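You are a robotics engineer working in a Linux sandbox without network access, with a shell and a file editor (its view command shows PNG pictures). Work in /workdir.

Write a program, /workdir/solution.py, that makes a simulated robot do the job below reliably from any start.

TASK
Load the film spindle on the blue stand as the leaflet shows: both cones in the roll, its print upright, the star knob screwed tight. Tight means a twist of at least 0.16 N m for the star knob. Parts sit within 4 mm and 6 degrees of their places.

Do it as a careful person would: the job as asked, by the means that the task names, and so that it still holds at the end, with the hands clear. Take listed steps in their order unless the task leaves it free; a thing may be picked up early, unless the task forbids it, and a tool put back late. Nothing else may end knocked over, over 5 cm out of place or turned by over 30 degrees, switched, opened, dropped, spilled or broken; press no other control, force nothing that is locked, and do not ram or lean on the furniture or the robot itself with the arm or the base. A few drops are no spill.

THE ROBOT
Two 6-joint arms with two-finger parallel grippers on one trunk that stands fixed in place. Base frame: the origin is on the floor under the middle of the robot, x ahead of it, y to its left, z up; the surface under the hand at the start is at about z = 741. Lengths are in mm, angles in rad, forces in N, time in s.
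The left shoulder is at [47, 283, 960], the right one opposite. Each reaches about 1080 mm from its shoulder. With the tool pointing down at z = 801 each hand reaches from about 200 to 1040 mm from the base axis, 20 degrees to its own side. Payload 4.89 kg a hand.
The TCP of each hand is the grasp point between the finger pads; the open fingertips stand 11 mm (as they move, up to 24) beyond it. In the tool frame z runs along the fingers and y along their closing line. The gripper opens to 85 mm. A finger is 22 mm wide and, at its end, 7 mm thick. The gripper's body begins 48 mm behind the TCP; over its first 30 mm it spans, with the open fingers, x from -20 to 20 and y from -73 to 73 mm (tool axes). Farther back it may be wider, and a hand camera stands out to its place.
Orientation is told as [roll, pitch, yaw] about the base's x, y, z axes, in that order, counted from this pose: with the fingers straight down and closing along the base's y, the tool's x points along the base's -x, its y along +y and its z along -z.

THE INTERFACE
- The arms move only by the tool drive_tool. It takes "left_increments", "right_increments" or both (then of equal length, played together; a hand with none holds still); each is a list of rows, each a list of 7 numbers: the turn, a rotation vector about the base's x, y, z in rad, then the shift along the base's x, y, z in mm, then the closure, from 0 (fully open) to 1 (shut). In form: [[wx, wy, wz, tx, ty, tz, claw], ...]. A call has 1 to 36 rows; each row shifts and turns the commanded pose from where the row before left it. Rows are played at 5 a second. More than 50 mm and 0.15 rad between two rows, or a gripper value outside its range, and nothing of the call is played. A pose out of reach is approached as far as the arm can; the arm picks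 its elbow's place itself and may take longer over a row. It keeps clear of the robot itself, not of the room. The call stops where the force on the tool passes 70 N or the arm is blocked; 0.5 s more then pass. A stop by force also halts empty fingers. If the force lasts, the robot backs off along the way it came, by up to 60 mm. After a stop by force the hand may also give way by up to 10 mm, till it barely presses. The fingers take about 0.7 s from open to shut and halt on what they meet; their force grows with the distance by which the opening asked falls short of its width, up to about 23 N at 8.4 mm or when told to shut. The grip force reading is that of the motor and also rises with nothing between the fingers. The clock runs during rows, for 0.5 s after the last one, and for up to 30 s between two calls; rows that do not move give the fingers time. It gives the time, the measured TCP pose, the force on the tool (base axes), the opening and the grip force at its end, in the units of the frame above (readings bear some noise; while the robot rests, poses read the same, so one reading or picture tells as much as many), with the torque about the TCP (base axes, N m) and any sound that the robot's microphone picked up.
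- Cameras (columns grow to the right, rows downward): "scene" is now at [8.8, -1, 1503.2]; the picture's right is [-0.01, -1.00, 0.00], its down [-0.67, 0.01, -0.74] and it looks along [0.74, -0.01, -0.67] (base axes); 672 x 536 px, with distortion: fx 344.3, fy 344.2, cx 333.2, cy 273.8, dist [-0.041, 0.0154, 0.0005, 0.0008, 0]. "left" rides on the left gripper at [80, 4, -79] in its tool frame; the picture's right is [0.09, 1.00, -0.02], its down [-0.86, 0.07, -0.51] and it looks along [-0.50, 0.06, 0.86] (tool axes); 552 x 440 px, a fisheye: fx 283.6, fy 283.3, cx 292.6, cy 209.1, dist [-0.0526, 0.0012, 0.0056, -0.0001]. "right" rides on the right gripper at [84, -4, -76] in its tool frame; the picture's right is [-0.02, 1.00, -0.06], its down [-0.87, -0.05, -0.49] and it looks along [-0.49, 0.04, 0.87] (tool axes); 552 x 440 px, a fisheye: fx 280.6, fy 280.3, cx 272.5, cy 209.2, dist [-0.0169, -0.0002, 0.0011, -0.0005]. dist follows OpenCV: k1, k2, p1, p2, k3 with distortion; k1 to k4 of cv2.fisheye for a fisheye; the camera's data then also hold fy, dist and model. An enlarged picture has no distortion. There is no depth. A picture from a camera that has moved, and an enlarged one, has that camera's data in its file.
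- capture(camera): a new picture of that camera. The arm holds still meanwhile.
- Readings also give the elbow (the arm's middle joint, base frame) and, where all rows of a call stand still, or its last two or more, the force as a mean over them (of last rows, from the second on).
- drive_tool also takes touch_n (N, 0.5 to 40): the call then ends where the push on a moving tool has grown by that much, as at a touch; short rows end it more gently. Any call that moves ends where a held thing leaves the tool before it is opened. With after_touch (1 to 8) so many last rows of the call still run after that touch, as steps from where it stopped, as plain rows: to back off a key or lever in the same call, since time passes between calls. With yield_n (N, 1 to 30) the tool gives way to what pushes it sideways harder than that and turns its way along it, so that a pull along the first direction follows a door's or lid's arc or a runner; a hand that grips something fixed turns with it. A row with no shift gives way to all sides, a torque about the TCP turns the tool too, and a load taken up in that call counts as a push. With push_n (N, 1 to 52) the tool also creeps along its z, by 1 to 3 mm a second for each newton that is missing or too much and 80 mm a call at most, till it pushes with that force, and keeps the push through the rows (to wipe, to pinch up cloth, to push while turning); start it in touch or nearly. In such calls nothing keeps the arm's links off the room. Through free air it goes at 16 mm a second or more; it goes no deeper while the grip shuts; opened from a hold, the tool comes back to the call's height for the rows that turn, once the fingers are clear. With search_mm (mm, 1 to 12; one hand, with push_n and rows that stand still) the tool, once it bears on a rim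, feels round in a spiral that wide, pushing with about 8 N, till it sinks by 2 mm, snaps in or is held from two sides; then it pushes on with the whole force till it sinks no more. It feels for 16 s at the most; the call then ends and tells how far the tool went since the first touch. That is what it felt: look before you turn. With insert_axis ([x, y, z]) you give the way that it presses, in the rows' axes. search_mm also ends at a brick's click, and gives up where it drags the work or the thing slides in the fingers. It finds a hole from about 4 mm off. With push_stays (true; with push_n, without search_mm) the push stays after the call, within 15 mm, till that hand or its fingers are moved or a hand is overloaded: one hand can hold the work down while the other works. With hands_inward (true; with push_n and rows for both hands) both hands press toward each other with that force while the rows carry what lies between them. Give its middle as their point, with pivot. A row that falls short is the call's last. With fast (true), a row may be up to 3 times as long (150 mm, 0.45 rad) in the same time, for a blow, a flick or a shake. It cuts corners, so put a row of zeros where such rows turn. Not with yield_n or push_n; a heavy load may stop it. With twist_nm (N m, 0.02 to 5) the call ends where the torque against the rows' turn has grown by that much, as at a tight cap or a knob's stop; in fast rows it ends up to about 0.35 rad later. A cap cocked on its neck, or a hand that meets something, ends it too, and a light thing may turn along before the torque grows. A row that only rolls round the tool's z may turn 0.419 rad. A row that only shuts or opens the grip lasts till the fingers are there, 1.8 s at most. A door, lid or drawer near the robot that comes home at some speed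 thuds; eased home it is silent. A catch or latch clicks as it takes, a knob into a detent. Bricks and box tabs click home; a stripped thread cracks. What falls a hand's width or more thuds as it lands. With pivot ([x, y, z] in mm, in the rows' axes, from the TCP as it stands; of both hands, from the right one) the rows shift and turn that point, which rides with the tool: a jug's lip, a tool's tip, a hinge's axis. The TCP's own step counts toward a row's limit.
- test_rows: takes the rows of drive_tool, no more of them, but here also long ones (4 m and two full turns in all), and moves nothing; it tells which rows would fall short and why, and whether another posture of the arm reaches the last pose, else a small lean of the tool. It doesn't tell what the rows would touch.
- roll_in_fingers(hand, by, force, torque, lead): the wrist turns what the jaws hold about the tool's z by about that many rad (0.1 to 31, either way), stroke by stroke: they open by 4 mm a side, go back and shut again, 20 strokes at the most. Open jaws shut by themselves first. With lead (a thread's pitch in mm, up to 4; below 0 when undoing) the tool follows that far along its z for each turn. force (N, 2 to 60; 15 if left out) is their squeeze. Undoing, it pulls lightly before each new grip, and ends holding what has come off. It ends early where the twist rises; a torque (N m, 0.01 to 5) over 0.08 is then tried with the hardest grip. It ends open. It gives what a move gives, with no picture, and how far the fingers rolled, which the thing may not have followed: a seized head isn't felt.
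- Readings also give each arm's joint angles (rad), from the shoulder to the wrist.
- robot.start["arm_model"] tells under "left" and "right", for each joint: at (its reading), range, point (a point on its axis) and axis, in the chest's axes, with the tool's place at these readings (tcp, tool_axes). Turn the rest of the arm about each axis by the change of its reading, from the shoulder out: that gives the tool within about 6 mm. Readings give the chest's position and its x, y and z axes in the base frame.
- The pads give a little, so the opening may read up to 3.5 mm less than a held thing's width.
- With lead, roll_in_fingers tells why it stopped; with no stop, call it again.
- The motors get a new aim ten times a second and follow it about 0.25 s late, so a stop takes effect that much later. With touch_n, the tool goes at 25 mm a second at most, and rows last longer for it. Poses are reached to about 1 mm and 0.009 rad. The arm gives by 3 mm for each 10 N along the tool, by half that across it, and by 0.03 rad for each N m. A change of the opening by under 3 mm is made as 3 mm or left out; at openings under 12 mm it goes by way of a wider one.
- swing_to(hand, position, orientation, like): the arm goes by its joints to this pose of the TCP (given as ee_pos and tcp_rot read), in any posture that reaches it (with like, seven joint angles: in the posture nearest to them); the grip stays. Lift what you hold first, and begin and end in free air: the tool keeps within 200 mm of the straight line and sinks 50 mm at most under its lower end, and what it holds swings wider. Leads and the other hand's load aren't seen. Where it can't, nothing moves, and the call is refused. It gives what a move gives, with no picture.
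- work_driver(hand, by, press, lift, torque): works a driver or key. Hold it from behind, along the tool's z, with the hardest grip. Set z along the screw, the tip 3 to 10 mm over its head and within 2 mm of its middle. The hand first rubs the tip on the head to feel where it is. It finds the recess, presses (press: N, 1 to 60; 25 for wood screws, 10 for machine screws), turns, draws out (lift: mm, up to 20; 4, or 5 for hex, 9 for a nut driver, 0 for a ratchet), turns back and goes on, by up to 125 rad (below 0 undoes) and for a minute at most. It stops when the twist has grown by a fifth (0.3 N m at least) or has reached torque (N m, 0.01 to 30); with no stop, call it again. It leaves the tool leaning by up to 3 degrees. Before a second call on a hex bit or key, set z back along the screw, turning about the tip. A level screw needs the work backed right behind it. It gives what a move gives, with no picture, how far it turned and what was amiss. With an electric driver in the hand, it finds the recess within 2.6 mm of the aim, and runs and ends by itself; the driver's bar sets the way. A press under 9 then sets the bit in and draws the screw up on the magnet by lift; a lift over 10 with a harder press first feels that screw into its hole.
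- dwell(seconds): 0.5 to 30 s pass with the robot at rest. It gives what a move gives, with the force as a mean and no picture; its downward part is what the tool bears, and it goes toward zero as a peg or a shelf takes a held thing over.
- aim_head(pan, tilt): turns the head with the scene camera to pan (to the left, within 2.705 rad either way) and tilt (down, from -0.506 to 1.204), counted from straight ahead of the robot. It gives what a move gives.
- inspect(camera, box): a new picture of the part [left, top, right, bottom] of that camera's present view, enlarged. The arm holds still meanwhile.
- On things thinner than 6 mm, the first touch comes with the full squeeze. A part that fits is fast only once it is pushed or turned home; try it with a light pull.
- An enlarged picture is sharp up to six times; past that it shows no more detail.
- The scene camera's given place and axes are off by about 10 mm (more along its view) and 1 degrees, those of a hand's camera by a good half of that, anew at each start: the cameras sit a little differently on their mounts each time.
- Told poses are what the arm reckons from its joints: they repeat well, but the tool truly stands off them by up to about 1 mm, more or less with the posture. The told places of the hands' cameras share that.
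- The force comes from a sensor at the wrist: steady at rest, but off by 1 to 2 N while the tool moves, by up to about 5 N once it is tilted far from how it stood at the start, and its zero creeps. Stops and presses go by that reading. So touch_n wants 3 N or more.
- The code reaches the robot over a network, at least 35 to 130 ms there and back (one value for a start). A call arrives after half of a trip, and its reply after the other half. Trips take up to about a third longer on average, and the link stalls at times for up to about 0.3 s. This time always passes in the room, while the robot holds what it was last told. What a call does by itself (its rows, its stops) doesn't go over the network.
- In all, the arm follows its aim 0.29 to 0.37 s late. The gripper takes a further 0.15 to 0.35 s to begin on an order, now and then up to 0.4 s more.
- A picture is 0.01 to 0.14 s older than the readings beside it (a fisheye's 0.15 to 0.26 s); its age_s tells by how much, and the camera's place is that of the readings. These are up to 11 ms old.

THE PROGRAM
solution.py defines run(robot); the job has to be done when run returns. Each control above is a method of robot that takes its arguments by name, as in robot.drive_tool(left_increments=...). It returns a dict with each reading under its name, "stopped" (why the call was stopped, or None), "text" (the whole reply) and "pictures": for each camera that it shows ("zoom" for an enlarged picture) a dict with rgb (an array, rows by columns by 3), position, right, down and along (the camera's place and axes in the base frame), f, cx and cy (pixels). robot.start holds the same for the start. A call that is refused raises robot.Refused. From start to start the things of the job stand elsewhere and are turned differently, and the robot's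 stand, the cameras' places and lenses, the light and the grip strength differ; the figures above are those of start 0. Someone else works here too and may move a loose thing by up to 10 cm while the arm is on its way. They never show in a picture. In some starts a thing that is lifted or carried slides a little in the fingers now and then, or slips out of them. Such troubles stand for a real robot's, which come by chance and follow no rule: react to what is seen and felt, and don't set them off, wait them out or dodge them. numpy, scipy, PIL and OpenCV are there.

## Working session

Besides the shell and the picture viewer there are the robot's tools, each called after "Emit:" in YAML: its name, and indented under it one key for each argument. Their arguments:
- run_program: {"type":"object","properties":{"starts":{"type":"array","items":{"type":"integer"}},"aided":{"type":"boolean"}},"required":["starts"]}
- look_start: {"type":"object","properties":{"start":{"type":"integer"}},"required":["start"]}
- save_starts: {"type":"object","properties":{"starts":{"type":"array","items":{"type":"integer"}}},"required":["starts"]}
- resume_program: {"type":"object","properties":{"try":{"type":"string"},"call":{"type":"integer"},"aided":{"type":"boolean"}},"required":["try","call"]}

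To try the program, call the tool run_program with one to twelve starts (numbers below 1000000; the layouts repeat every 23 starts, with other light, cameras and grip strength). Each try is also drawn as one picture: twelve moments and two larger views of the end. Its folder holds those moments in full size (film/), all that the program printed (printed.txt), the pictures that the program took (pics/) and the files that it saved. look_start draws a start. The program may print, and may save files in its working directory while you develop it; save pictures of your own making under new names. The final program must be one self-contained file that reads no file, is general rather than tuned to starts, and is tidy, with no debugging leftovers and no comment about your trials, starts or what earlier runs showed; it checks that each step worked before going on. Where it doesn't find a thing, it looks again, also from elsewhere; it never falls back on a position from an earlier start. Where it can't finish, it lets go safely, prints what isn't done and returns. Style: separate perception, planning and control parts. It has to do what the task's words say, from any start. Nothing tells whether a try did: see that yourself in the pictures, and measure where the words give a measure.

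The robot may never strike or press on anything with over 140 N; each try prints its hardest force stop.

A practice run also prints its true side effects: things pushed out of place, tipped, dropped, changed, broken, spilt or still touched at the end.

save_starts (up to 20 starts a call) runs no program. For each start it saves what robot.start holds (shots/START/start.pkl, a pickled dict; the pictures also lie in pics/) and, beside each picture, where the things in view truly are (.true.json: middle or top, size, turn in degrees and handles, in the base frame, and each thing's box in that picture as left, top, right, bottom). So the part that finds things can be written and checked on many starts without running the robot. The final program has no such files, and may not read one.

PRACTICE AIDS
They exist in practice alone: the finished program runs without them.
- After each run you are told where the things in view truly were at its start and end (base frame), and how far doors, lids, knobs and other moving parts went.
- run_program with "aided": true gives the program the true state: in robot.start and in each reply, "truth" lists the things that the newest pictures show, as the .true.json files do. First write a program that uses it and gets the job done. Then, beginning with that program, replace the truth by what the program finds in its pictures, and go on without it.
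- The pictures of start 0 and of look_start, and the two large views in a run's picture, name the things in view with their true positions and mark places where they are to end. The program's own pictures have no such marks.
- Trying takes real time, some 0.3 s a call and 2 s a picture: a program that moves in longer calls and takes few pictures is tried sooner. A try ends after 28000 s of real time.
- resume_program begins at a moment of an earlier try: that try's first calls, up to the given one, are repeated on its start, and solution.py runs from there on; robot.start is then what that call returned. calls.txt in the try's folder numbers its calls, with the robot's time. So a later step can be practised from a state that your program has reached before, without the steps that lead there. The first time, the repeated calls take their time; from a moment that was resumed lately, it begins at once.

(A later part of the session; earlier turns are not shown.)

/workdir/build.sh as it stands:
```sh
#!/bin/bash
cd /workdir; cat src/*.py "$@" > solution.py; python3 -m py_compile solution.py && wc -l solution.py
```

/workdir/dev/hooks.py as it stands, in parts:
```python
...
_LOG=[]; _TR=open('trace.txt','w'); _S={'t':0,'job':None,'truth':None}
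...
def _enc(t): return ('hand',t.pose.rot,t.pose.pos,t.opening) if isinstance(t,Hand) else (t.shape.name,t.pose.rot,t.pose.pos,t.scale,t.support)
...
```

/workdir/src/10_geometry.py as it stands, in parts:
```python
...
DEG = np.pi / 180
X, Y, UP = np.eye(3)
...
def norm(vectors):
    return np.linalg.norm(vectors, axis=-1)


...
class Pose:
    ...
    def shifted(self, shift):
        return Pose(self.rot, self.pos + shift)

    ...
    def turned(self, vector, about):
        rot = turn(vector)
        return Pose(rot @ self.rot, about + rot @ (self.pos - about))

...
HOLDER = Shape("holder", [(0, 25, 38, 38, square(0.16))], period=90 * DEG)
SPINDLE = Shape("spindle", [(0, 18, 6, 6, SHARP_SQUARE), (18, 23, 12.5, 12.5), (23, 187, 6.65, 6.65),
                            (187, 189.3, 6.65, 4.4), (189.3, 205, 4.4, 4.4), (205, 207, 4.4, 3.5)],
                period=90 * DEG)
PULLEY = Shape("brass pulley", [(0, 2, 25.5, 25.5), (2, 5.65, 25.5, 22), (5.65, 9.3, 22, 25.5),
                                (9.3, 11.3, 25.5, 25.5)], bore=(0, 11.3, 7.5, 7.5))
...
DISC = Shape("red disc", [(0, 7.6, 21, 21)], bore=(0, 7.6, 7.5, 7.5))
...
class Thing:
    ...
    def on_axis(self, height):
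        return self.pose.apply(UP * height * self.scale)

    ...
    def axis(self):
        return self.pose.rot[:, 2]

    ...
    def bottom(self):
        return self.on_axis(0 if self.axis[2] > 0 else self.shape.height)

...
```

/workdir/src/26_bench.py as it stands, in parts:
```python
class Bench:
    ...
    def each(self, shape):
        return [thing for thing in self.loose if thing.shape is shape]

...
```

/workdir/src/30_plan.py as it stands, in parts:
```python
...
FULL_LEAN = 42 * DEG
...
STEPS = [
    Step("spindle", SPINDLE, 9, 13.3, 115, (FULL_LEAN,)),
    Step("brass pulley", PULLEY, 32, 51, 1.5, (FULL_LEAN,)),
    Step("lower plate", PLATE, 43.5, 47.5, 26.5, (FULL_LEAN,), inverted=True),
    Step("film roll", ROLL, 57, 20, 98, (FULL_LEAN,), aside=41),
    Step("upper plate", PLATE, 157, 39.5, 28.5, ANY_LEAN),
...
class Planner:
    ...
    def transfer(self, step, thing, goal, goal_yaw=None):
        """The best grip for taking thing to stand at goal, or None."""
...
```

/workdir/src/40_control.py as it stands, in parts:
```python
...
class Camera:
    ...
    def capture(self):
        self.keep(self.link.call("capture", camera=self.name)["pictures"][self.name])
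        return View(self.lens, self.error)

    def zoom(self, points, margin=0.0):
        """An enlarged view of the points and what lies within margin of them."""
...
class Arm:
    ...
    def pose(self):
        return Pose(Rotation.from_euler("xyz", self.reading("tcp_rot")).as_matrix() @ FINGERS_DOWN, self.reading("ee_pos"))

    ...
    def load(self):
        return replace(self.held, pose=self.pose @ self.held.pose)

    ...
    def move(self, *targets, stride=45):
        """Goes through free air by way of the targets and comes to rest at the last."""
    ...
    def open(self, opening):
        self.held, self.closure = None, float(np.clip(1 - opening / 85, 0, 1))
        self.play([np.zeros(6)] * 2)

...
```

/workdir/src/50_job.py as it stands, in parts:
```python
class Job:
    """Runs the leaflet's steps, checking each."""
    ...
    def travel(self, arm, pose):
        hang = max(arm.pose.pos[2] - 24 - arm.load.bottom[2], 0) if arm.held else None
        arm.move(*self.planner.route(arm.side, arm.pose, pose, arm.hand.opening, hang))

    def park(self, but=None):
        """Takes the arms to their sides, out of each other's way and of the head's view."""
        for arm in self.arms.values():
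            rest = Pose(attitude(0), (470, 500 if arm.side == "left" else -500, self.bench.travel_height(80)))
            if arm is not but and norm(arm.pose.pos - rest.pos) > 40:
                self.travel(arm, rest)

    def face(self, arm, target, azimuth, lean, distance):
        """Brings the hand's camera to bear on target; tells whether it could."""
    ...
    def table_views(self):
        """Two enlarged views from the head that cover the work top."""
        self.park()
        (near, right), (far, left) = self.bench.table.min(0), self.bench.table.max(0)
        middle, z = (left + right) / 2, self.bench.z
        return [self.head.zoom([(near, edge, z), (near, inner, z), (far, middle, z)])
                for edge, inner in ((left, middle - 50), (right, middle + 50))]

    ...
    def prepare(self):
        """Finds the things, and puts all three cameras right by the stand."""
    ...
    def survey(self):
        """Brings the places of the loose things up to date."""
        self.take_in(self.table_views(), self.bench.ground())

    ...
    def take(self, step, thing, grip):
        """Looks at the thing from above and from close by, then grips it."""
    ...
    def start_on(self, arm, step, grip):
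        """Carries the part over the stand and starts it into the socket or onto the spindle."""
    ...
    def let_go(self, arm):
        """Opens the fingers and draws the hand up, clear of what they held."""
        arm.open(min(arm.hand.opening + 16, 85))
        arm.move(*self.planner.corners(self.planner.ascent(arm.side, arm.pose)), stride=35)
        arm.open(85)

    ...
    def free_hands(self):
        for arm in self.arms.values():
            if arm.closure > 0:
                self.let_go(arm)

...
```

Emit:
run_program:
  starts: [6,7,10,11,12,15,17,32,36]
  aided: true

```text
start 6: the program ran to its end; ended at 633 s after 286 calls; force stops 0; side effects: none; picture: runs/021_start6/film.png
truly, at the start (base frame, mm): spindle middle [856.0, 94.0, 852.0], turned -78.0 degrees; brass pulley middle [654.0, 104.0, 747.0], turned 145.0 degrees; side plate middle [729.0, 358.0, 760.0], turned -20.0 degrees; printed film roll middle [904.0, -254.0, 803.0], turned -143.0 degrees; side plate middle [694.0, -397.0, 760.0], turned -84.0 degrees; red brake disc middle [701.0, -210.0, 745.0], turned -157.0 degrees; star knob middle [619.0, -198.0, 751.0], turned 174.0 degrees
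truly, at the end (base frame, mm): spindle middle [735.0, -22.0, 854.0], turned -61.0 degrees; brass pulley middle [735.0, -22.0, 779.0], turned 142.0 degrees; side plate middle [735.0, -22.0, 803.0], turned -40.0 degrees; printed film roll middle [736.0, -21.0, 860.0], turned -130.0 degrees; side plate middle [735.0, -22.0, 916.0], turned -73.0 degrees; red brake disc middle [735.0, -22.0, 939.0], turned -162.0 degrees; star knob middle [735.0, -22.0, 953.0], turned 60.0 degrees
Done: the spindle is loaded and the star knob is tight.

start 7: the program ran to its end; ended at 634 s after 316 calls; force stops 0; side effects: none; picture: runs/021_start7/film.png
truly, at the start (base frame, mm): spindle middle [937.0, 53.0, 850.0], turned 81.0 degrees; brass pulley middle [767.0, -208.0, 745.0], turned 171.0 degrees; side plate middle [727.0, 181.0, 758.0], turned 51.0 degrees; printed film roll middle [911.0, -263.0, 801.0], turned -28.0 degrees; side plate middle [720.0, -406.0, 758.0], turned -82.0 degrees; red brake disc middle [894.0, 194.0, 743.0], turned -102.0 degrees; star knob middle [633.0, -221.0, 750.0], turned -111.0 degrees
truly, at the end (base frame, mm): spindle middle [803.0, -69.0, 852.0], turned 79.0 degrees; brass pulley middle [803.0, -69.0, 777.0], turned 152.0 degrees; side plate middle [803.0, -69.0, 802.0], turned 53.0 degrees; printed film roll middle [803.0, -69.0, 858.0], turned -18.0 degrees; side plate middle [803.0, -69.0, 915.0], turned -71.0 degrees; red brake disc middle [803.0, -69.0, 937.0], turned -106.0 degrees; star knob middle [803.0, -69.0, 952.0], turned -101.0 degrees
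Trouble: the side plate slipped out of the fingers.
Trouble: the fingers did not get the upper plate.
Done: the spindle is loaded and the star knob is tight.

start 10: the program ran to its end; ended at 244 s after 118 calls; force stops 0; side effects: none; picture: runs/021_start10/film.png
truly, at the start (base frame, mm): spindle middle [914.0, 293.0, 841.0], turned 64.0 degrees; brass pulley middle [726.0, 308.0, 737.0], turned 140.0 degrees; side plate middle [739.0, 487.0, 750.0], turned -132.0 degrees; printed film roll middle [921.0, 2.0, 792.0], turned 134.0 degrees; side plate middle [882.0, -195.0, 750.0], turned -80.0 degrees; red brake disc middle [604.0, 135.0, 735.0], turned -72.0 degrees; star knob middle [719.0, -38.0, 742.0], turned 147.0 degrees
truly, at the end (base frame, mm): spindle middle [767.0, 80.0, 756.0], turned -89.0 degrees; brass pulley middle [726.0, 308.0, 737.0], turned 140.0 degrees; side plate middle [739.0, 487.0, 750.0], turned -132.0 degrees; printed film roll middle [921.0, 2.0, 792.0], turned 134.0 degrees; side plate middle [882.0, -195.0, 750.0], turned -80.0 degrees; red brake disc middle [604.0, 135.0, 735.0], turned -72.0 degrees; star knob middle [719.0, -38.0, 742.0], turned 147.0 degrees
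Trouble: the spindle slipped out of the fingers.
Trouble: the spindle is nowhere to be seen.
Trouble: the spindle is nowhere to be seen.
Stopped: the spindle could not be fitted. Not done: spindle, brass pulley, lower plate, film roll, upper plate, red disc, star knob.

start 11: the program ran to its end; ended at 643 s after 309 calls; force stops 0; side effects: none; picture: runs/021_start11/film.png
truly, at the start (base frame, mm): spindle middle [751.0, 301.0, 860.0], turned 70.0 degrees; brass pulley middle [653.0, 302.0, 752.0], turned -50.0 degrees; side plate middle [695.0, 490.0, 765.0], turned -41.0 degrees; printed film roll middle [964.0, -132.0, 809.0], turned 85.0 degrees; side plate middle [755.0, -263.0, 765.0], turned -126.0 degrees; red brake disc middle [630.0, -125.0, 750.0], turned -125.0 degrees; star knob middle [722.0, -57.0, 756.0], turned 140.0 degrees; spindle holder middle [751.0, 301.0, 758.0], turned -107.0 degrees; loading stand middle [807.0, 113.0, 759.0], turned -84.0 degrees
truly, at the end (base frame, mm): spindle middle [807.0, 113.0, 862.0], turned 92.0 degrees; brass pulley middle [807.0, 113.0, 785.0], turned -53.0 degrees; side plate middle [807.0, 113.0, 810.0], turned -61.0 degrees; printed film roll middle [808.0, 114.0, 868.0], turned 85.0 degrees; side plate middle [807.0, 113.0, 927.0], turned -117.0 degrees; red brake disc middle [807.0, 113.0, 950.0], turned -115.0 degrees; star knob middle [807.0, 113.0, 965.0], turned -80.0 degrees
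Done: the spindle is loaded and the star knob is tight.

start 12: the program ran to its end; ended at 644 s after 283 calls; force stops 0; side effects: none; picture: runs/021_start12/film.png
truly, at the start (base frame, mm): spindle middle [879.0, 249.0, 860.0], turned 26.0 degrees; brass pulley middle [768.0, 216.0, 755.0], turned 152.0 degrees; side plate middle [705.0, 401.0, 768.0], turned 116.0 degrees; printed film roll middle [901.0, -135.0, 811.0], turned -146.0 degrees; side plate middle [711.0, -140.0, 768.0], turned -96.0 degrees; red brake disc middle [989.0, -9.0, 753.0], turned 55.0 degrees; star knob middle [589.0, 25.0, 759.0], turned -96.0 degrees; spindle holder middle [878.0, 249.0, 761.0], turned -65.0 degrees; loading stand middle [834.0, 36.0, 762.0], turned -49.0 degrees
truly, at the end (base frame, mm): spindle middle [834.0, 36.0, 862.0], turned 37.0 degrees; brass pulley middle [834.0, 37.0, 787.0], turned 147.0 degrees; side plate middle [834.0, 36.0, 811.0], turned 94.0 degrees; printed film roll middle [834.0, 36.0, 868.0], turned -147.0 degrees; side plate middle [834.0, 36.0, 925.0], turned -98.0 degrees; red brake disc middle [834.0, 36.0, 947.0], turned 40.0 degrees; star knob middle [834.0, 36.0, 962.0], turned 168.0 degrees
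Done: the spindle is loaded and the star knob is tight.

start 15: the program ran to its end; ended at 662 s after 303 calls; force stops 0; side effects: none; picture: runs/021_start15/film.png
truly, at the start (base frame, mm): spindle middle [878.0, 215.0, 840.0], turned -101.0 degrees; brass pulley middle [987.0, 12.0, 738.0], turned -5.0 degrees; side plate middle [840.0, 413.0, 751.0], turned -118.0 degrees; printed film roll middle [905.0, -227.0, 793.0], turned 160.0 degrees; side plate middle [717.0, -331.0, 751.0], turned -61.0 degrees; red brake disc middle [600.0, 165.0, 736.0], turned -76.0 degrees; star knob middle [597.0, -163.0, 743.0], turned -26.0 degrees; loading stand middle [739.0, -10.0, 746.0], turned -67.0 degrees
truly, at the end (base frame, mm): spindle middle [740.0, -12.0, 842.0], turned -68.0 degrees; brass pulley middle [739.0, -12.0, 770.0], turned -6.0 degrees; side plate middle [740.0, -12.0, 793.0], turned -134.0 degrees; printed film roll middle [740.0, -12.0, 848.0], turned 177.0 degrees; side plate middle [740.0, -12.0, 903.0], turned -48.0 degrees; red brake disc middle [740.0, -12.0, 925.0], turned -78.0 degrees; star knob middle [740.0, -12.0, 939.0], turned 93.0 degrees
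Done: the spindle is loaded and the star knob is tight.

start 17: the program ran to its end; ended at 538 s after 295 calls; force stops 0; side effects: none; picture: runs/021_start17/film.png
truly, at the start (base frame, mm): spindle middle [923.0, 127.0, 846.0], turned 82.0 degrees; brass pulley middle [685.0, 115.0, 739.0], turned -128.0 degrees; side plate middle [645.0, 289.0, 752.0], turned -119.0 degrees; printed film roll middle [876.0, -329.0, 796.0], turned -51.0 degrees; side plate middle [687.0, -318.0, 752.0], turned -120.0 degrees; red brake disc middle [577.0, -8.0, 737.0], turned -97.0 degrees; star knob middle [909.0, -132.0, 744.0], turned 103.0 degrees
truly, at the end (base frame, mm): spindle middle [780.0, -20.0, 847.0], turned 73.0 degrees; brass pulley middle [779.0, -20.0, 772.0], turned -130.0 degrees; side plate middle [780.0, -20.0, 796.0], turned -134.0 degrees; printed film roll middle [780.0, -19.0, 853.0], turned -31.0 degrees; side plate middle [780.0, -19.0, 911.0], turned -106.0 degrees; red brake disc middle [780.0, -19.0, 933.0], turned -103.0 degrees; star knob middle [780.0, -20.0, 956.0], turned -173.0 degrees
Trouble: the fingers met something on their way down to the brass pulley.
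Trouble: the star knob slipped out of the fingers.
Trouble: the star knob slipped out of the fingers.
Trouble: the star knob is nowhere to be seen.
Done: the spindle is loaded and the star knob is tight.

start 32: the program ran to its end; ended at 630 s after 283 calls; force stops 0; side effects: none; picture: runs/021_start32/film.png
truly, at the start (base frame, mm): spindle middle [750.0, 172.0, 850.0], turned -177.0 degrees; brass pulley middle [764.0, -208.0, 745.0], turned -125.0 degrees; side plate middle [804.0, 334.0, 757.0], turned 50.0 degrees; printed film roll middle [934.0, -254.0, 801.0], turned 117.0 degrees; side plate middle [729.0, -328.0, 757.0], turned -96.0 degrees; red brake disc middle [848.0, 107.0, 743.0], turned 55.0 degrees; star knob middle [693.0, -201.0, 749.0], turned 12.0 degrees; spindle holder middle [750.0, 172.0, 751.0], turned -90.0 degrees; loading stand middle [823.0, -57.0, 752.0], turned -49.0 degrees
truly, at the end (base frame, mm): spindle middle [823.0, -57.0, 852.0], turned 127.0 degrees; brass pulley middle [823.0, -57.0, 777.0], turned -138.0 degrees; side plate middle [823.0, -57.0, 801.0], turned 28.0 degrees; printed film roll middle [824.0, -56.0, 857.0], turned 131.0 degrees; side plate middle [823.0, -57.0, 914.0], turned -85.0 degrees; red brake disc middle [823.0, -56.0, 936.0], turned 66.0 degrees; star knob middle [823.0, -57.0, 951.0], turned 21.0 degrees
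Done: the spindle is loaded and the star knob is tight.

start 36: the program ran to its end; ended at 706 s after 333 calls; force stops 0; side effects: none; picture: runs/021_start36/film.png
truly, at the start (base frame, mm): spindle middle [934.0, 165.0, 849.0], turned -101.0 degrees; brass pulley middle [761.0, 233.0, 745.0], turned -120.0 degrees; side plate middle [675.0, 352.0, 757.0], turned -165.0 degrees; printed film roll middle [922.0, -125.0, 800.0], turned 146.0 degrees; side plate middle [694.0, -323.0, 757.0], turned -96.0 degrees; red brake disc middle [800.0, -124.0, 743.0], turned 178.0 degrees; star knob middle [695.0, -126.0, 749.0], turned -96.0 degrees; loading stand middle [707.0, 67.0, 752.0], turned -120.0 degrees; spindle holder middle [934.0, 165.0, 751.0], turned -97.0 degrees
truly, at the end (base frame, mm): spindle middle [707.0, 67.0, 851.0], turned -124.0 degrees; brass pulley middle [707.0, 67.0, 777.0], turned -137.0 degrees; side plate middle [707.0, 68.0, 801.0], turned 174.0 degrees; printed film roll middle [706.0, 68.0, 857.0], turned 148.0 degrees; side plate middle [707.0, 67.0, 913.0], turned -66.0 degrees; red brake disc middle [707.0, 67.0, 935.0], turned 176.0 degrees; star knob middle [707.0, 67.0, 950.0], turned -25.0 degrees
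Trouble: the fingers did not get the upper plate.
Trouble: the side plate slipped out of the fingers.
Done: the spindle is loaded and the star knob is tight.
```

```bash
cd /workdir; cat > dev/tr.sh <<'E'
#!/bin/bash
# usage: tr.sh run before after [pattern]
grep -B$2 -A$3 -E "${4:-TROUBLE}" /workdir/runs/$1/trace.txt | sed -e 's/stopped in row \([0-9]*\) ([a-z]* hand):/STOP\1/' -e "s/'//g" -e 's/<attempt//' -e 's/, /,/g' -e 's/  */ /g' | cut -c1-${W:-190}
E
chmod +x dev/tr.sh; for s in 7 10 36; do echo == $s; dev/tr.sh 021_start$s 5 2 "slipped|did not get|met some"; done; echo == 17;  dev/tr.sh 021_start17 6 2 "slipped|did not get|met some"
```

```text
== 7
[159] mv take l 2 p [694.3,191.4,833.9] r [0.004,-0.735,-0.262] F [2.1,2.0,0.5] Tz -0.24 w 70.3 
[160] mv take l 3 p [721.9,183.8,819.7] r [-0.01,-0.73,-0.253] F [1.9,1.4,0.0] Tz -0.2 w 70.3 
[162] mv take l 8 {touch_n: 4} p [721.4,183.3,789.5] r [0.003,-0.736,-0.271] F [2.4,1.7,0.4] Tz -0.21 w 70.3 
[165] mv take l 3 p [721.5,182.8,789.6] r [0.005,-0.736,-0.272] F [2.3,1.8,0.0] Tz -0.22 w 46.1 
[166] mv travel<start_on l 19 p [721.8,182.9,928.6] r [0.002,-0.729,-0.269] F [2.6,1.6,-0.4] Tz -0.21 w 10.8 STOP5 the 
[166] TROUBLE the side plate slipped out of the fingers
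[168] mv let_go<free_hands l 2 p [721.8,182.9,928.7] r [0.002,-0.729,-0.269] F [2.3,1.7,-0.3] Tz -0.21 w 26.9 
[170] mv let_go<free_hands l 7 p [721.7,182.7,1000.4] r [0.002,-0.729,-0.269] F [2.2,1.9,-0.5] Tz -0.25 w 26.9 
--
[275] fit 47 take side plate sup 0.74 sc 0.995 at [ 720.5 -405.1 739.6] d [-0.3 0.2 0.1] tilt [-0.1 0.1] | err [ 0.5 0.9 -0. ] tilt 180 
[277] mv take r 2 p [721.0,-405.7,835.6] r [0.0,-0.005,0.0] F [-0.3,-0.4,0.8] Tz 0.02 w 61.9 
[278] mv take r 3 p [721.1,-405.4,820.1] r [0.0,0.003,0.0] F [0.1,-0.3,0.3] Tz 0.01 w 61.9 
[280] mv take r 7 {touch_n: 4} p [720.5,-405.3,789.7] r [0.0,0.003,0.0] F [0.8,-0.1,0.4] Tz 0.01 w 61.9 
[282] mv take r 3 p [720.5,-405.3,789.8] r [0.0,0.003,0.0] F [0.7,-0.2,0.6] Tz 0.0 w 0.0 
[282] TROUBLE the fingers did not get the upper plate
[284] mv let_go<free_hands r 2 p [720.5,-405.3,789.8] r [0.0,0.003,0.0] F [0.8,-0.1,0.3] Tz 0.0 w 16.1 
[287] mv let_go<free_hands r 11 p [719.5,-405.0,1000.7] r [0.0,0.003,0.0] F [0.7,-0.3,0.0] Tz 0.01 w 16.1 
== 10
[70] mv take l 2 p [876.5,293.2,920.5] r [-0.004,-0.733,0.007] F [0.0,-0.7,-0.1] Tz 0.1 w 34.7 
[71] mv take l 3 p [907.3,293.1,905.3] r [-0.003,-0.733,-0.003] F [-0.1,-0.6,-0.3] Tz 0.1 w 34.7 
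[74] mv take l 7 {touch_n: 4} p [907.0,294.2,875.2] r [0.004,-0.733,-0.002] F [0.5,-0.8,0.4] Tz 0.11 w 34.7 
[76] mv take l 3 p [907.0,294.1,875.2] r [0.0,-0.733,0.0] F [0.7,-1.5,0.4] Tz 0.12 w 12.8 
[79] mv travel<start_on l 23 p [801.4,128.1,1099.5] r [0.012,-0.735,-0.248] F [0.8,-0.9,0.3] Tz 0.09 w 0.0 STOP15 the thud
[79] TROUBLE the spindle slipped out of the fingers
[80] mv let_go<free_hands l 2 p [801.2,127.6,1099.2] r [0.01,-0.735,-0.25] F [0.6,0.0,0.3] Tz 0.02 w 16.0 
[82] mv let_go<free_hands l 2 p [801.2,127.6,1099.2] r [0.01,-0.735,-0.25] F [0.7,0.0,0.4] Tz 0.02 w 16.0 
== 36
[259] fit 43 take side plate sup 0.70 sc 0.991 at [ 693.2 -323. 739.3] d [ 0.3 -0. 0. ] tilt [-0. 0.] | err [-0.8 -0. 0.7] tilt 180 
[260] mv take r 2 p [692.8,-323.1,835.0] r [0.0,-0.002,0.007] F [0.6,-0.9,0.4] Tz 0.02 w 61.9 
[262] mv take r 3 p [693.0,-323.2,819.9] r [0.0,-0.002,-0.002] F [0.3,-0.6,-0.3] Tz 0.01 w 61.9 
[264] mv take r 7 {touch_n: 4} p [693.7,-322.8,789.9] r [0.0,-0.002,-0.002] F [0.5,-0.8,0.2] Tz 0.01 w 61.9 
[266] mv take r 3 p [693.7,-322.8,790.0] r [0.0,-0.002,-0.002] F [0.5,-1.1,0.4] Tz 0.02 w 0.0 
[266] TROUBLE the fingers did not get the upper plate
[267] mv let_go<free_hands r 2 p [693.7,-322.8,790.0] r [0.0,-0.002,-0.002] F [0.5,-0.9,0.4] Tz 0.01 w 16.0 
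[270] mv let_go<free_hands r 10 p [693.0,-322.7,999.2] r [0.0,-0.002,-0.002] F [0.3,-0.6,-0.2] Tz -0.01 w 16.0 
--
[292] mv take r 2 p [698.5,-419.4,834.4] r [0.0,0.004,0.0] F [-0.1,-0.7,0.0] Tz -0.01 w 61.2 
[293] mv take r 3 p [697.3,-419.2,819.7] r [0.0,-0.005,0.0] F [0.2,-0.5,0.0] Tz 0.01 w 61.2 
[295] mv take r 7 {touch_n: 4} p [698.4,-420.2,790.3] r [0.0,0.005,0.0] F [0.5,-0.8,0.4] Tz 0.0 w 61.2 
[297] mv take r 3 p [698.4,-420.2,790.3] r [0.0,0.005,0.0] F [0.4,-1.1,0.6] Tz 0.0 w 39.4 
[299] mv travel<start_on r 24 p [697.9,-419.9,987.3] r [-0.002,-0.003,0.0] F [0.6,-0.3,0.2] Tz 0.01 w 6.1 STOP7 the thud
[299] TROUBLE the side plate slipped out of the fingers
[301] mv let_go<free_hands r 2 p [698.0,-420.0,987.2] r [-0.002,-0.002,0.0] F [0.4,-0.3,0.0] Tz 0.01 w 22.1 
[302] mv let_go<free_hands r 3 p [698.0,-419.9,999.9] r [-0.002,-0.002,0.0] F [0.4,-0.6,-0.3] Tz 0.0 w 22.1 
== 17
[109] fit 22 take_in<take brass pulley sup 0.81 sc 1.011 at [684.9 114.8 732.6] d [-2.2 0.9 0. ] tilt [0. 0.] | err [-0.1 -0.2 -0.6] tilt 0 
[111] mv travel<take l 10 p [650.0,124.6,801.6] r [0.002,-0.736,-0.265] F [-1.1,-0.7,-0.4] Tz 0.17 w 85.2 
[111] fit 23 take brass pulley sup 0.85 sc 1.011 at [685.1 115. 733.1] d [0.2 0.2 0. ] tilt [-0. 0.] | err [ 0.1 0. -0.1] tilt 0 
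[113] mv take l 2 p [650.0,124.5,801.6] r [0.002,-0.736,-0.265] F [-1.1,-0.6,-0.6] Tz 0.16 w 73.2 
[114] mv take l 3 p [679.5,116.5,787.2] r [0.002,-0.735,-0.265] F [-0.9,-1.0,-0.5] Tz 0.16 w 73.2 
[116] mv take l 7 {touch_n: 4} p [680.4,116.5,763.4] r [0.0,-0.736,-0.265] F [-1.1,-0.5,0.6] Tz 0.14 w 73.2 STOP7 the 
[116] TROUBLE the fingers met something on their way down to the brass pulley
[118] mv let_go<free_hands l 2 p [680.4,116.4,763.4] r [0.002,-0.736,-0.265] F [-0.9,-0.7,0.3] Tz 0.15 w 85.2 
[120] mv let_go<free_hands l 11 p [679.9,116.4,996.9] r [0.002,-0.736,-0.265] F [-0.8,-0.8,-0.8] Tz 0.14 w 85.2 
--
[354] fit 60 take star knob sup 0.85 sc 1.004 at [ 909.1 -131.2 732.1] d [ 0.5 0. -0.6] tilt [0.1 0. ] yaw -17.3 | err [ 0.1 0.8 -1.4] tilt 0 dyaw -0.3
[356] mv take r 2 p [894.5,-139.2,806.5] r [0.005,-0.351,0.52] F [-0.4,-0.4,0.4] Tz 0.01 w 63.2 
[357] mv take r 3 p [905.9,-133.3,790.1] r [-0.003,-0.347,0.522] F [-1.8,-0.1,0.5] Tz -0.06 w 63.2 
[359] mv take r 7 {touch_n: 4} p [908.0,-132.8,761.9] r [0.005,-0.352,0.529] F [-0.5,-0.7,0.8] Tz 0.01 w 63.2 
[361] mv take r 3 p [908.1,-132.8,761.9] r [0.005,-0.352,0.529] F [-1.2,0.3,0.0] Tz -0.06 w 40.8 
[362] mv travel<start_on r 17 p [907.8,-133.0,903.0] r [0.005,-0.35,0.529] F [-1.0,0.1,-1.0] Tz -0.05 w 0.0 STOP5 the 
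[362] TROUBLE the star knob slipped out of the fingers
[364] mv let_go<free_hands r 2 p [907.8,-132.9,903.2] r [0.005,-0.352,0.529] F [-0.9,0.5,0.0] Tz -0.05 w 16.0 
[366] mv let_go<free_hands r 7 p [907.5,-132.8,996.7] r [0.005,-0.352,0.529] F [-1.3,0.1,-0.4] Tz -0.06 w 16.0 
--
[438] fit 75 measure_axis<start_on red disc sup 0.76 sc 1.011 at [778.9 -20.4 928.7] d [-0.6 -0.5 -0.1] tilt [-0.1 -0. ] | err [-1.1 -0.4 -0.5] tilt 0 
[439] mv start_on r 3 p [773.1,-23.6,986.1] r [-0.002,-0.712,0.522] F [-1.6,0.1,-1.0] Tz -0.11 w 41.5 
[441] mv start_on r 7 {touch_n: 3.5} p [773.6,-23.7,975.9] r [-0.002,-0.712,0.522] F [-1.9,-0.2,-0.7] Tz -0.11 w 41.5 
[443] mv screw_down r 7 {touch_n: 3.5} p [773.1,-23.6,972.1] r [-0.004,-0.712,0.522] F [-1.7,-0.3,0.8] Tz -0.11 w 41.5 STOP7 the 
[443] stroke [ 42. 129.7 -70.3]
[446] mv screw_down r 15 p [783.4,-22.1,978.4] r [-0.017,-0.722,1.902] F [-2.1,2.7,-0.2] Tz -0.24 w 0.0 STOP11 th 
[446] TROUBLE the star knob slipped out of the fingers
[449] mv let_go<free_hands r 2 p [783.2,-21.3,979.7] r [-0.021,-0.73,1.906] F [-1.2,0.9,-0.1] Tz -0.22 w 15.5 
[450] mv let_go<free_hands r 3 p [783.5,-23.8,994.3] r [-0.012,-0.717,1.9] F [-1.7,-1.3,-2.7] Tz -0.23 w 16.0 
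```

View /workdir/runs/021_start10/film.png

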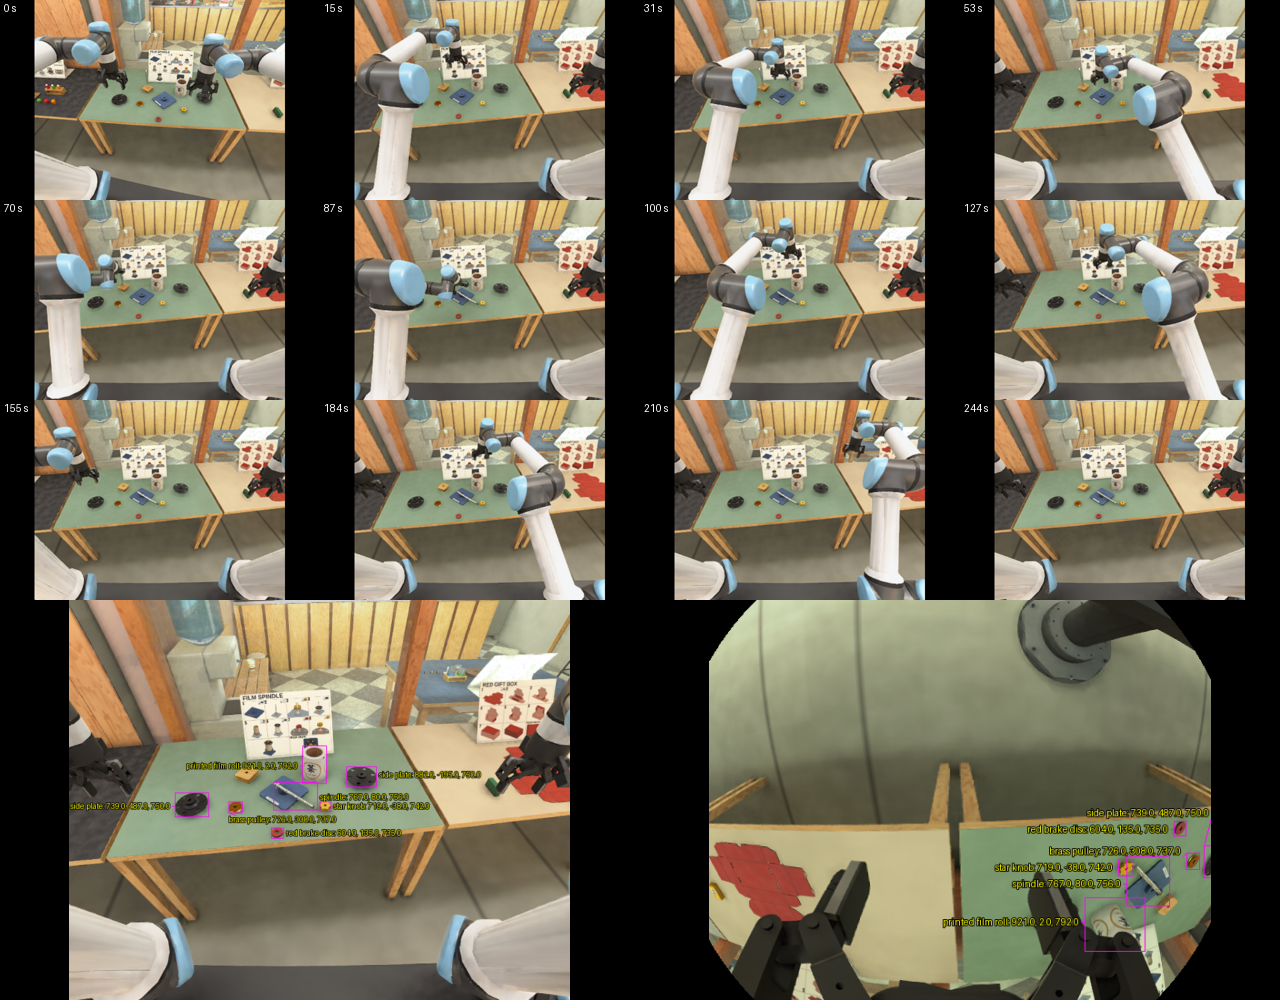

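```bash
cd /workdir && W=170 dev/tr.sh 021_start17 0 0 "^\[(38|39|40|41|42|43)[0-9]\].*(fit.*knob|PLAN|take)" | tail -16; for s in 6 12; do echo == $s; W=150 dev/tr.sh 021_start$s 0 0 "stroke|torque|screw_down<|tighten|straighten" | awk '!(/stroke/ && c++>1)' | tail -n 22; done; grep -c straighten runs/021_*/trace.txt; for s in 7 11 15 32 36; do echo $s $(grep "  torque" runs/021_start$s/trace.txt | awk '{print $3}') $(grep stroke runs/021_start$s/trace.txt | tail -1); done; grep -c "start_on.*touch_n.*stopped" runs/021_*/trace.txt
```

```text
[410] fit 70 measure_load<start_on star knob sup 0.86 sc 1.006 at [779.6 -20.4 957.8] d [-0.3 -0.2 0.2] tilt [0.4 0.2] yaw 5.2 | err [ 1.5 0.5 -0.7] tilt 180 dyaw 1.2
--
[416] fit 71 measure_load<start_on star knob sup 0.88 sc 1.006 at [779.6 -20.3 957.8] d [-0.2 0. 0. ] tilt [0.7 0.2] yaw 4.8 | err [ 1.4 0.7 -0.6] tilt 180 dyaw 0.8
[416] fit 71 measure_load<start_on star knob sup 0.87 sc 1.006 at [779.3 -20.4 957.9] d [-0.5 -0.1 0.1] tilt [0.6 0.3] yaw 5.1 | err [ 1.2 0.6 -0.6] tilt 180 dyaw 1.1
--
[421] fit 72 measure_load<start_on star knob sup 0.88 sc 1.006 at [778.7 -19.8 957.8] d [0.2 0.2 0.3] tilt [0.2 0.3] yaw 4.8 | err [ 1.7 1.1 -0.6] tilt 180 dyaw 0.8
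[421] fit 72 measure_load<start_on star knob sup 0.87 sc 1.006 at [778.7 -19.8 957.9] d [0.2 0.2 0.3] tilt [0.2 0.4] yaw 4.9 | err [ 1.6 1.1 -0.6] tilt 180 dyaw 0.9
--
[427] fit 73 measure_load<start_on star knob sup 0.86 sc 1.006 at [777.8 -19.2 957.5] d [ 0.1 -0.3 -0.2] tilt [-0.4 -0.1] yaw 4.6 | err [ 1.9 0.8 -0.9] tilt 180 dyaw 0.6
[427] fit 73 measure_load<start_on star knob sup 0.88 sc 1.006 at [777.7 -19.2 957.6] d [ 0.1 -0.2 -0.1] tilt [-0.2 0.1] yaw 4.9 | err [ 1.8 0.8 -0.8] tilt 180 dyaw 0.9
--
[432] fit 74 measure_load<start_on star knob sup 0.89 sc 1.006 at [779.5 -21.5 957.8] d [-0.1 0. -0.2] tilt [ 0.1 -0. ] yaw 4.5 | err [ 1.5 1.5 -0.6] tilt 180 dyaw 0.5
[432] fit 74 measure_load<start_on star knob sup 0.88 sc 1.006 at [779.5 -21.5 957.8] d [-0. 0. -0.2] tilt [ 0.1 -0. ] yaw 4.5 | err [ 1.5 1.5 -0.6] tilt 180 dyaw 0.5
--
[438] fit 75 measure_load<start_on star knob sup 0.86 sc 1.006 at [778.5 -20.4 957.8] d [-0. 0.1 0.1] tilt [1.1 0.6] yaw 4.9 | err [ 1.3 1.5 -0.6] tilt 180 dyaw 0.9
[438] fit 75 measure_load<start_on star knob sup 0.85 sc 1.006 at [778.4 -20.5 957.8] d [-0.1 0.1 0.1] tilt [1. 0.6] yaw 5.0 | err [ 1.2 1.4 -0.6] tilt 180 dyaw 1.0
== 6
[568] mv screw_down r 35 {twist_nm: 0.11} p [733.4,-22.5,965.6] r [0.0,0.002,-0.747] F [0.6,0.1,0.2] Tz -0.06 w 40.9 STOP27 th 
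[570] mv tighten<screw_down r 2 p [733.4,-22.5,965.7] r [0.0,0.002,-0.745] F [1.0,0.0,0.2] Tz 0.0 w 63.2 
[571] mv tighten<screw_down r 4 p [733.5,-22.5,965.7] r [0.0,0.002,-0.592] F [0.0,-0.3,0.3] Tz -0.02 w 63.2 
[574] torque -0.013
[576] mv tighten<screw_down r 3 p [733.6,-22.4,965.9] r [0.0,0.002,-0.592] F [0.1,-0.1,0.4] Tz -0.01 w 40.0 
[578] mv tighten<screw_down r 3 p [733.7,-22.3,965.9] r [0.0,0.002,-0.625] F [-0.1,-0.4,-0.3] Tz 0.01 w 40.0 
[581] torque -0.010
[584] torque -0.010
[586] mv tighten<screw_down r 3 p [733.7,-22.3,965.9] r [0.0,0.002,-0.651] F [0.9,-0.1,-0.2] Tz 0.0 w 40.0 
[589] torque -0.013
[592] torque -0.007
[594] mv tighten<screw_down r 3 p [733.8,-22.2,965.9] r [0.0,0.0,-0.683] F [-0.2,-0.1,0.1] Tz 0.03 w 40.0 
[597] torque 0.003
[600] torque -0.000
[602] mv tighten<screw_down r 3 p [733.9,-22.2,965.9] r [0.0,0.002,-0.703] F [0.7,-0.1,0.0] Tz 0.2 w 40.0 
[605] torque 0.193
[608] torque 0.180
[609] mv tighten<screw_down r 3 p [733.6,-22.4,965.9] r [0.002,0.0,-0.737] F [0.9,1.1,0.0] Tz 0.23 w 40.0 
[613] torque 0.216
[616] torque 0.210
[617] mv tighten<screw_down r 3 p [733.7,-22.3,965.9] r [0.0,0.0,-0.765] F [1.2,0.2,0.8] Tz 0.25 w 40.0 
[620] torque 0.246
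== 12
[577] mv screw_down l 35 {twist_nm: 0.11} p [833.7,36.4,975.6] r [0.0,0.0,1.836] F [1.4,0.3,0.3] Tz -0.07 w 40.3 STOP3 the 
[578] mv tighten<screw_down l 2 p [833.7,36.5,975.6] r [0.0,0.0,1.839] F [1.1,0.0,-0.2] Tz -0.01 w 63.3 
[580] mv tighten<screw_down l 4 p [833.7,36.5,975.7] r [0.0,0.0,1.988] F [0.3,0.5,0.1] Tz -0.01 w 63.3 
[583] torque -0.010
[585] mv tighten<screw_down l 3 p [833.7,36.5,975.8] r [0.0,0.0,1.988] F [0.6,0.2,0.3] Tz -0.01 w 41.1 
[586] mv tighten<screw_down l 3 p [833.7,36.5,975.8] r [0.0,0.0,1.962] F [0.6,0.1,0.3] Tz 0.02 w 41.1 
[590] torque 0.000
[593] torque 0.000
[594] mv tighten<screw_down l 3 p [833.7,36.5,975.8] r [0.0,0.0,1.932] F [0.8,0.2,-0.1] Tz 0.03 w 41.1 
[598] torque 0.007
[601] torque 0.000
[602] mv tighten<screw_down l 3 p [833.8,36.6,975.8] r [0.0,0.0,1.902] F [1.0,0.3,0.0] Tz 0.03 w 41.1 
[605] torque 0.003
[609] torque -0.003
[610] mv tighten<screw_down l 3 p [833.9,36.6,975.8] r [0.0,0.002,1.873] F [1.1,0.1,-0.1] Tz 0.18 w 41.1 
[613] torque 0.167
[617] torque 0.160
[618] mv tighten<screw_down l 3 p [833.9,36.6,975.8] r [0.0,0.0,1.845] F [1.2,-0.1,-0.5] Tz 0.23 w 41.1 
[621] torque 0.217
[625] torque 0.207
[626] mv tighten<screw_down l 3 p [833.9,36.6,975.8] r [0.0,0.002,1.817] F [0.7,0.0,0.0] Tz 0.26 w 41.1 
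[629] torque 0.254
runs/021_start10/trace.txt:0
runs/021_start11/trace.txt:0
runs/021_start12/trace.txt:0
runs/021_start15/trace.txt:0
runs/021_start17/trace.txt:7
runs/021_start32/trace.txt:0
runs/021_start36/trace.txt:0
runs/021_start6/trace.txt:0
runs/021_start7/trace.txt:0
7 -0.003 -0.007 -0.010 -0.000 -0.000 0.016 0.016 -0.000 -0.003 0.067 0.057 0.187 0.173 0.217 0.197 0.240 [532] stroke [ 0. 145.9 -114.1]
11 0.000 0.000 0.000 0.120 0.113 0.133 0.120 0.140 0.133 0.147 0.140 0.180 0.173 0.190 0.173 0.200 0.193 0.230 0.227 0.263 [526] stroke [ 0. 117.2 -142.8]
15 -0.007 -0.010 -0.013 0.124 0.120 0.154 0.147 0.180 0.174 0.190 0.180 0.207 0.203 0.220 0.227 0.247 [562] stroke [ 0. 151.4 -108.6]
32 -0.027 -0.007 -0.007 -0.004 -0.007 0.009 -0.004 0.196 0.196 0.203 0.213 0.237 [542] stroke [ 0. 146.3 -113.7]
36 0.010 0.014 0.010 -0.007 0.000 -0.007 -0.007 0.004 0.000 0.160 0.127 0.157 0.143 0.233 0.220 0.257 [607] stroke [ 0. 157.4 -102.6]
runs/021_start10/trace.txt:0
runs/021_start11/trace.txt:2
runs/021_start12/trace.txt:0
runs/021_start15/trace.txt:1
runs/021_start17/trace.txt:7
runs/021_start32/trace.txt:0
runs/021_start36/trace.txt:2
runs/021_start6/trace.txt:2
runs/021_start7/trace.txt:0
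```

```bash
cd /workdir && cat > exp/e12.py <<'E'

def _run(robot):
    job=Job(robot); job.prepare(); b=job.bench; rnd=np.random.default_rng(int(b.stand.bottom[0]*100))
    job.survey(); todo=[]
    for step in STEPS:
        c=[t for t in b.each(step.shape) if (t.axis[2]<0)==step.inverted]
        if c: todo.append((step,c[0]))
    for k in rnd.permutation(len(todo)):
        step,thing=todo[k]
        try:
            step=replace(step,leans=(FULL_LEAN,))
            if not b.each(step.shape): continue
            thing=min(b.each(step.shape),key=lambda t:norm(t.bottom-thing.bottom))
            g=job.planner.transfer(step,thing,b.stand.on_axis(step.seat))
            if not g: continue
            arm=job.take(step,thing,g)
            foot=thing.bottom.copy(); foot[0]=np.clip(foot[0],700,860); foot[1]=np.clip(foot[1],b.stand.bottom[1]-330,b.stand.bottom[1]+330)
            if rnd.random()<0.35:
                a=rnd.uniform(0,6.3); foot=b.stand.bottom+rnd.uniform(40,100)*np.array([np.cos(a),np.sin(a),0])
            job.travel(arm,arm.pose.shifted(foot+UP*rnd.uniform(140,220)-arm.load.bottom))
            amt=rnd.choice([0.15,1.0]) if step.shape in(PULLEY,DISC,SPINDLE) else rnd.uniform(0.4,1)
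            P=arm.pose; P=P.turned(P.rot[:,1]*amt*rnd.uniform(30,70)*DEG,arm.load.middle)
            try: arm.move(P)
            except Trouble: pass
            arm.open(85); job.let_go(arm)
        except Trouble as t:
            print(t); job.free_hands()
    job.head.capture(); truth=_S['truth']; job.table_views(); b.loose=b.each(HOLDER)
    _LOG[-1]['meta']=dict(stand=_enc(b.stand),loose=[_enc(t) for t in b.loose],leaflet=b.leaflet and _enc(b.leaflet),table=b.table,z=b.z,scale=b.scale,
        errors={n:(c.error.rot,c.error.pos) for n,c in dict(scene=job.head,left=job.arms['left'].camera,right=job.arms['right'].camera).items()})
    for t in truth:
        if t['name'].split()[-1] in('stand','holder','leaflet') or t['centre'][2]<700: continue
        c=np.array(t['centre'])+np.append(rnd.normal(0,10,2),0); arm=job.arms['left' if c[1]>0 else 'right']
        for az in (50,-50):
            try:
                if job.face(arm,c,az*DEG,20*DEG,300):
                    arm.camera.zoom(c,max(t['size'])*0.65+45); _LOG[-1]['target']=t
            except Trouble as e: print(e)
    job.park()
E
./build.sh dev/hooks.py exp/e12.py
```

```text
1451 solution.py
```

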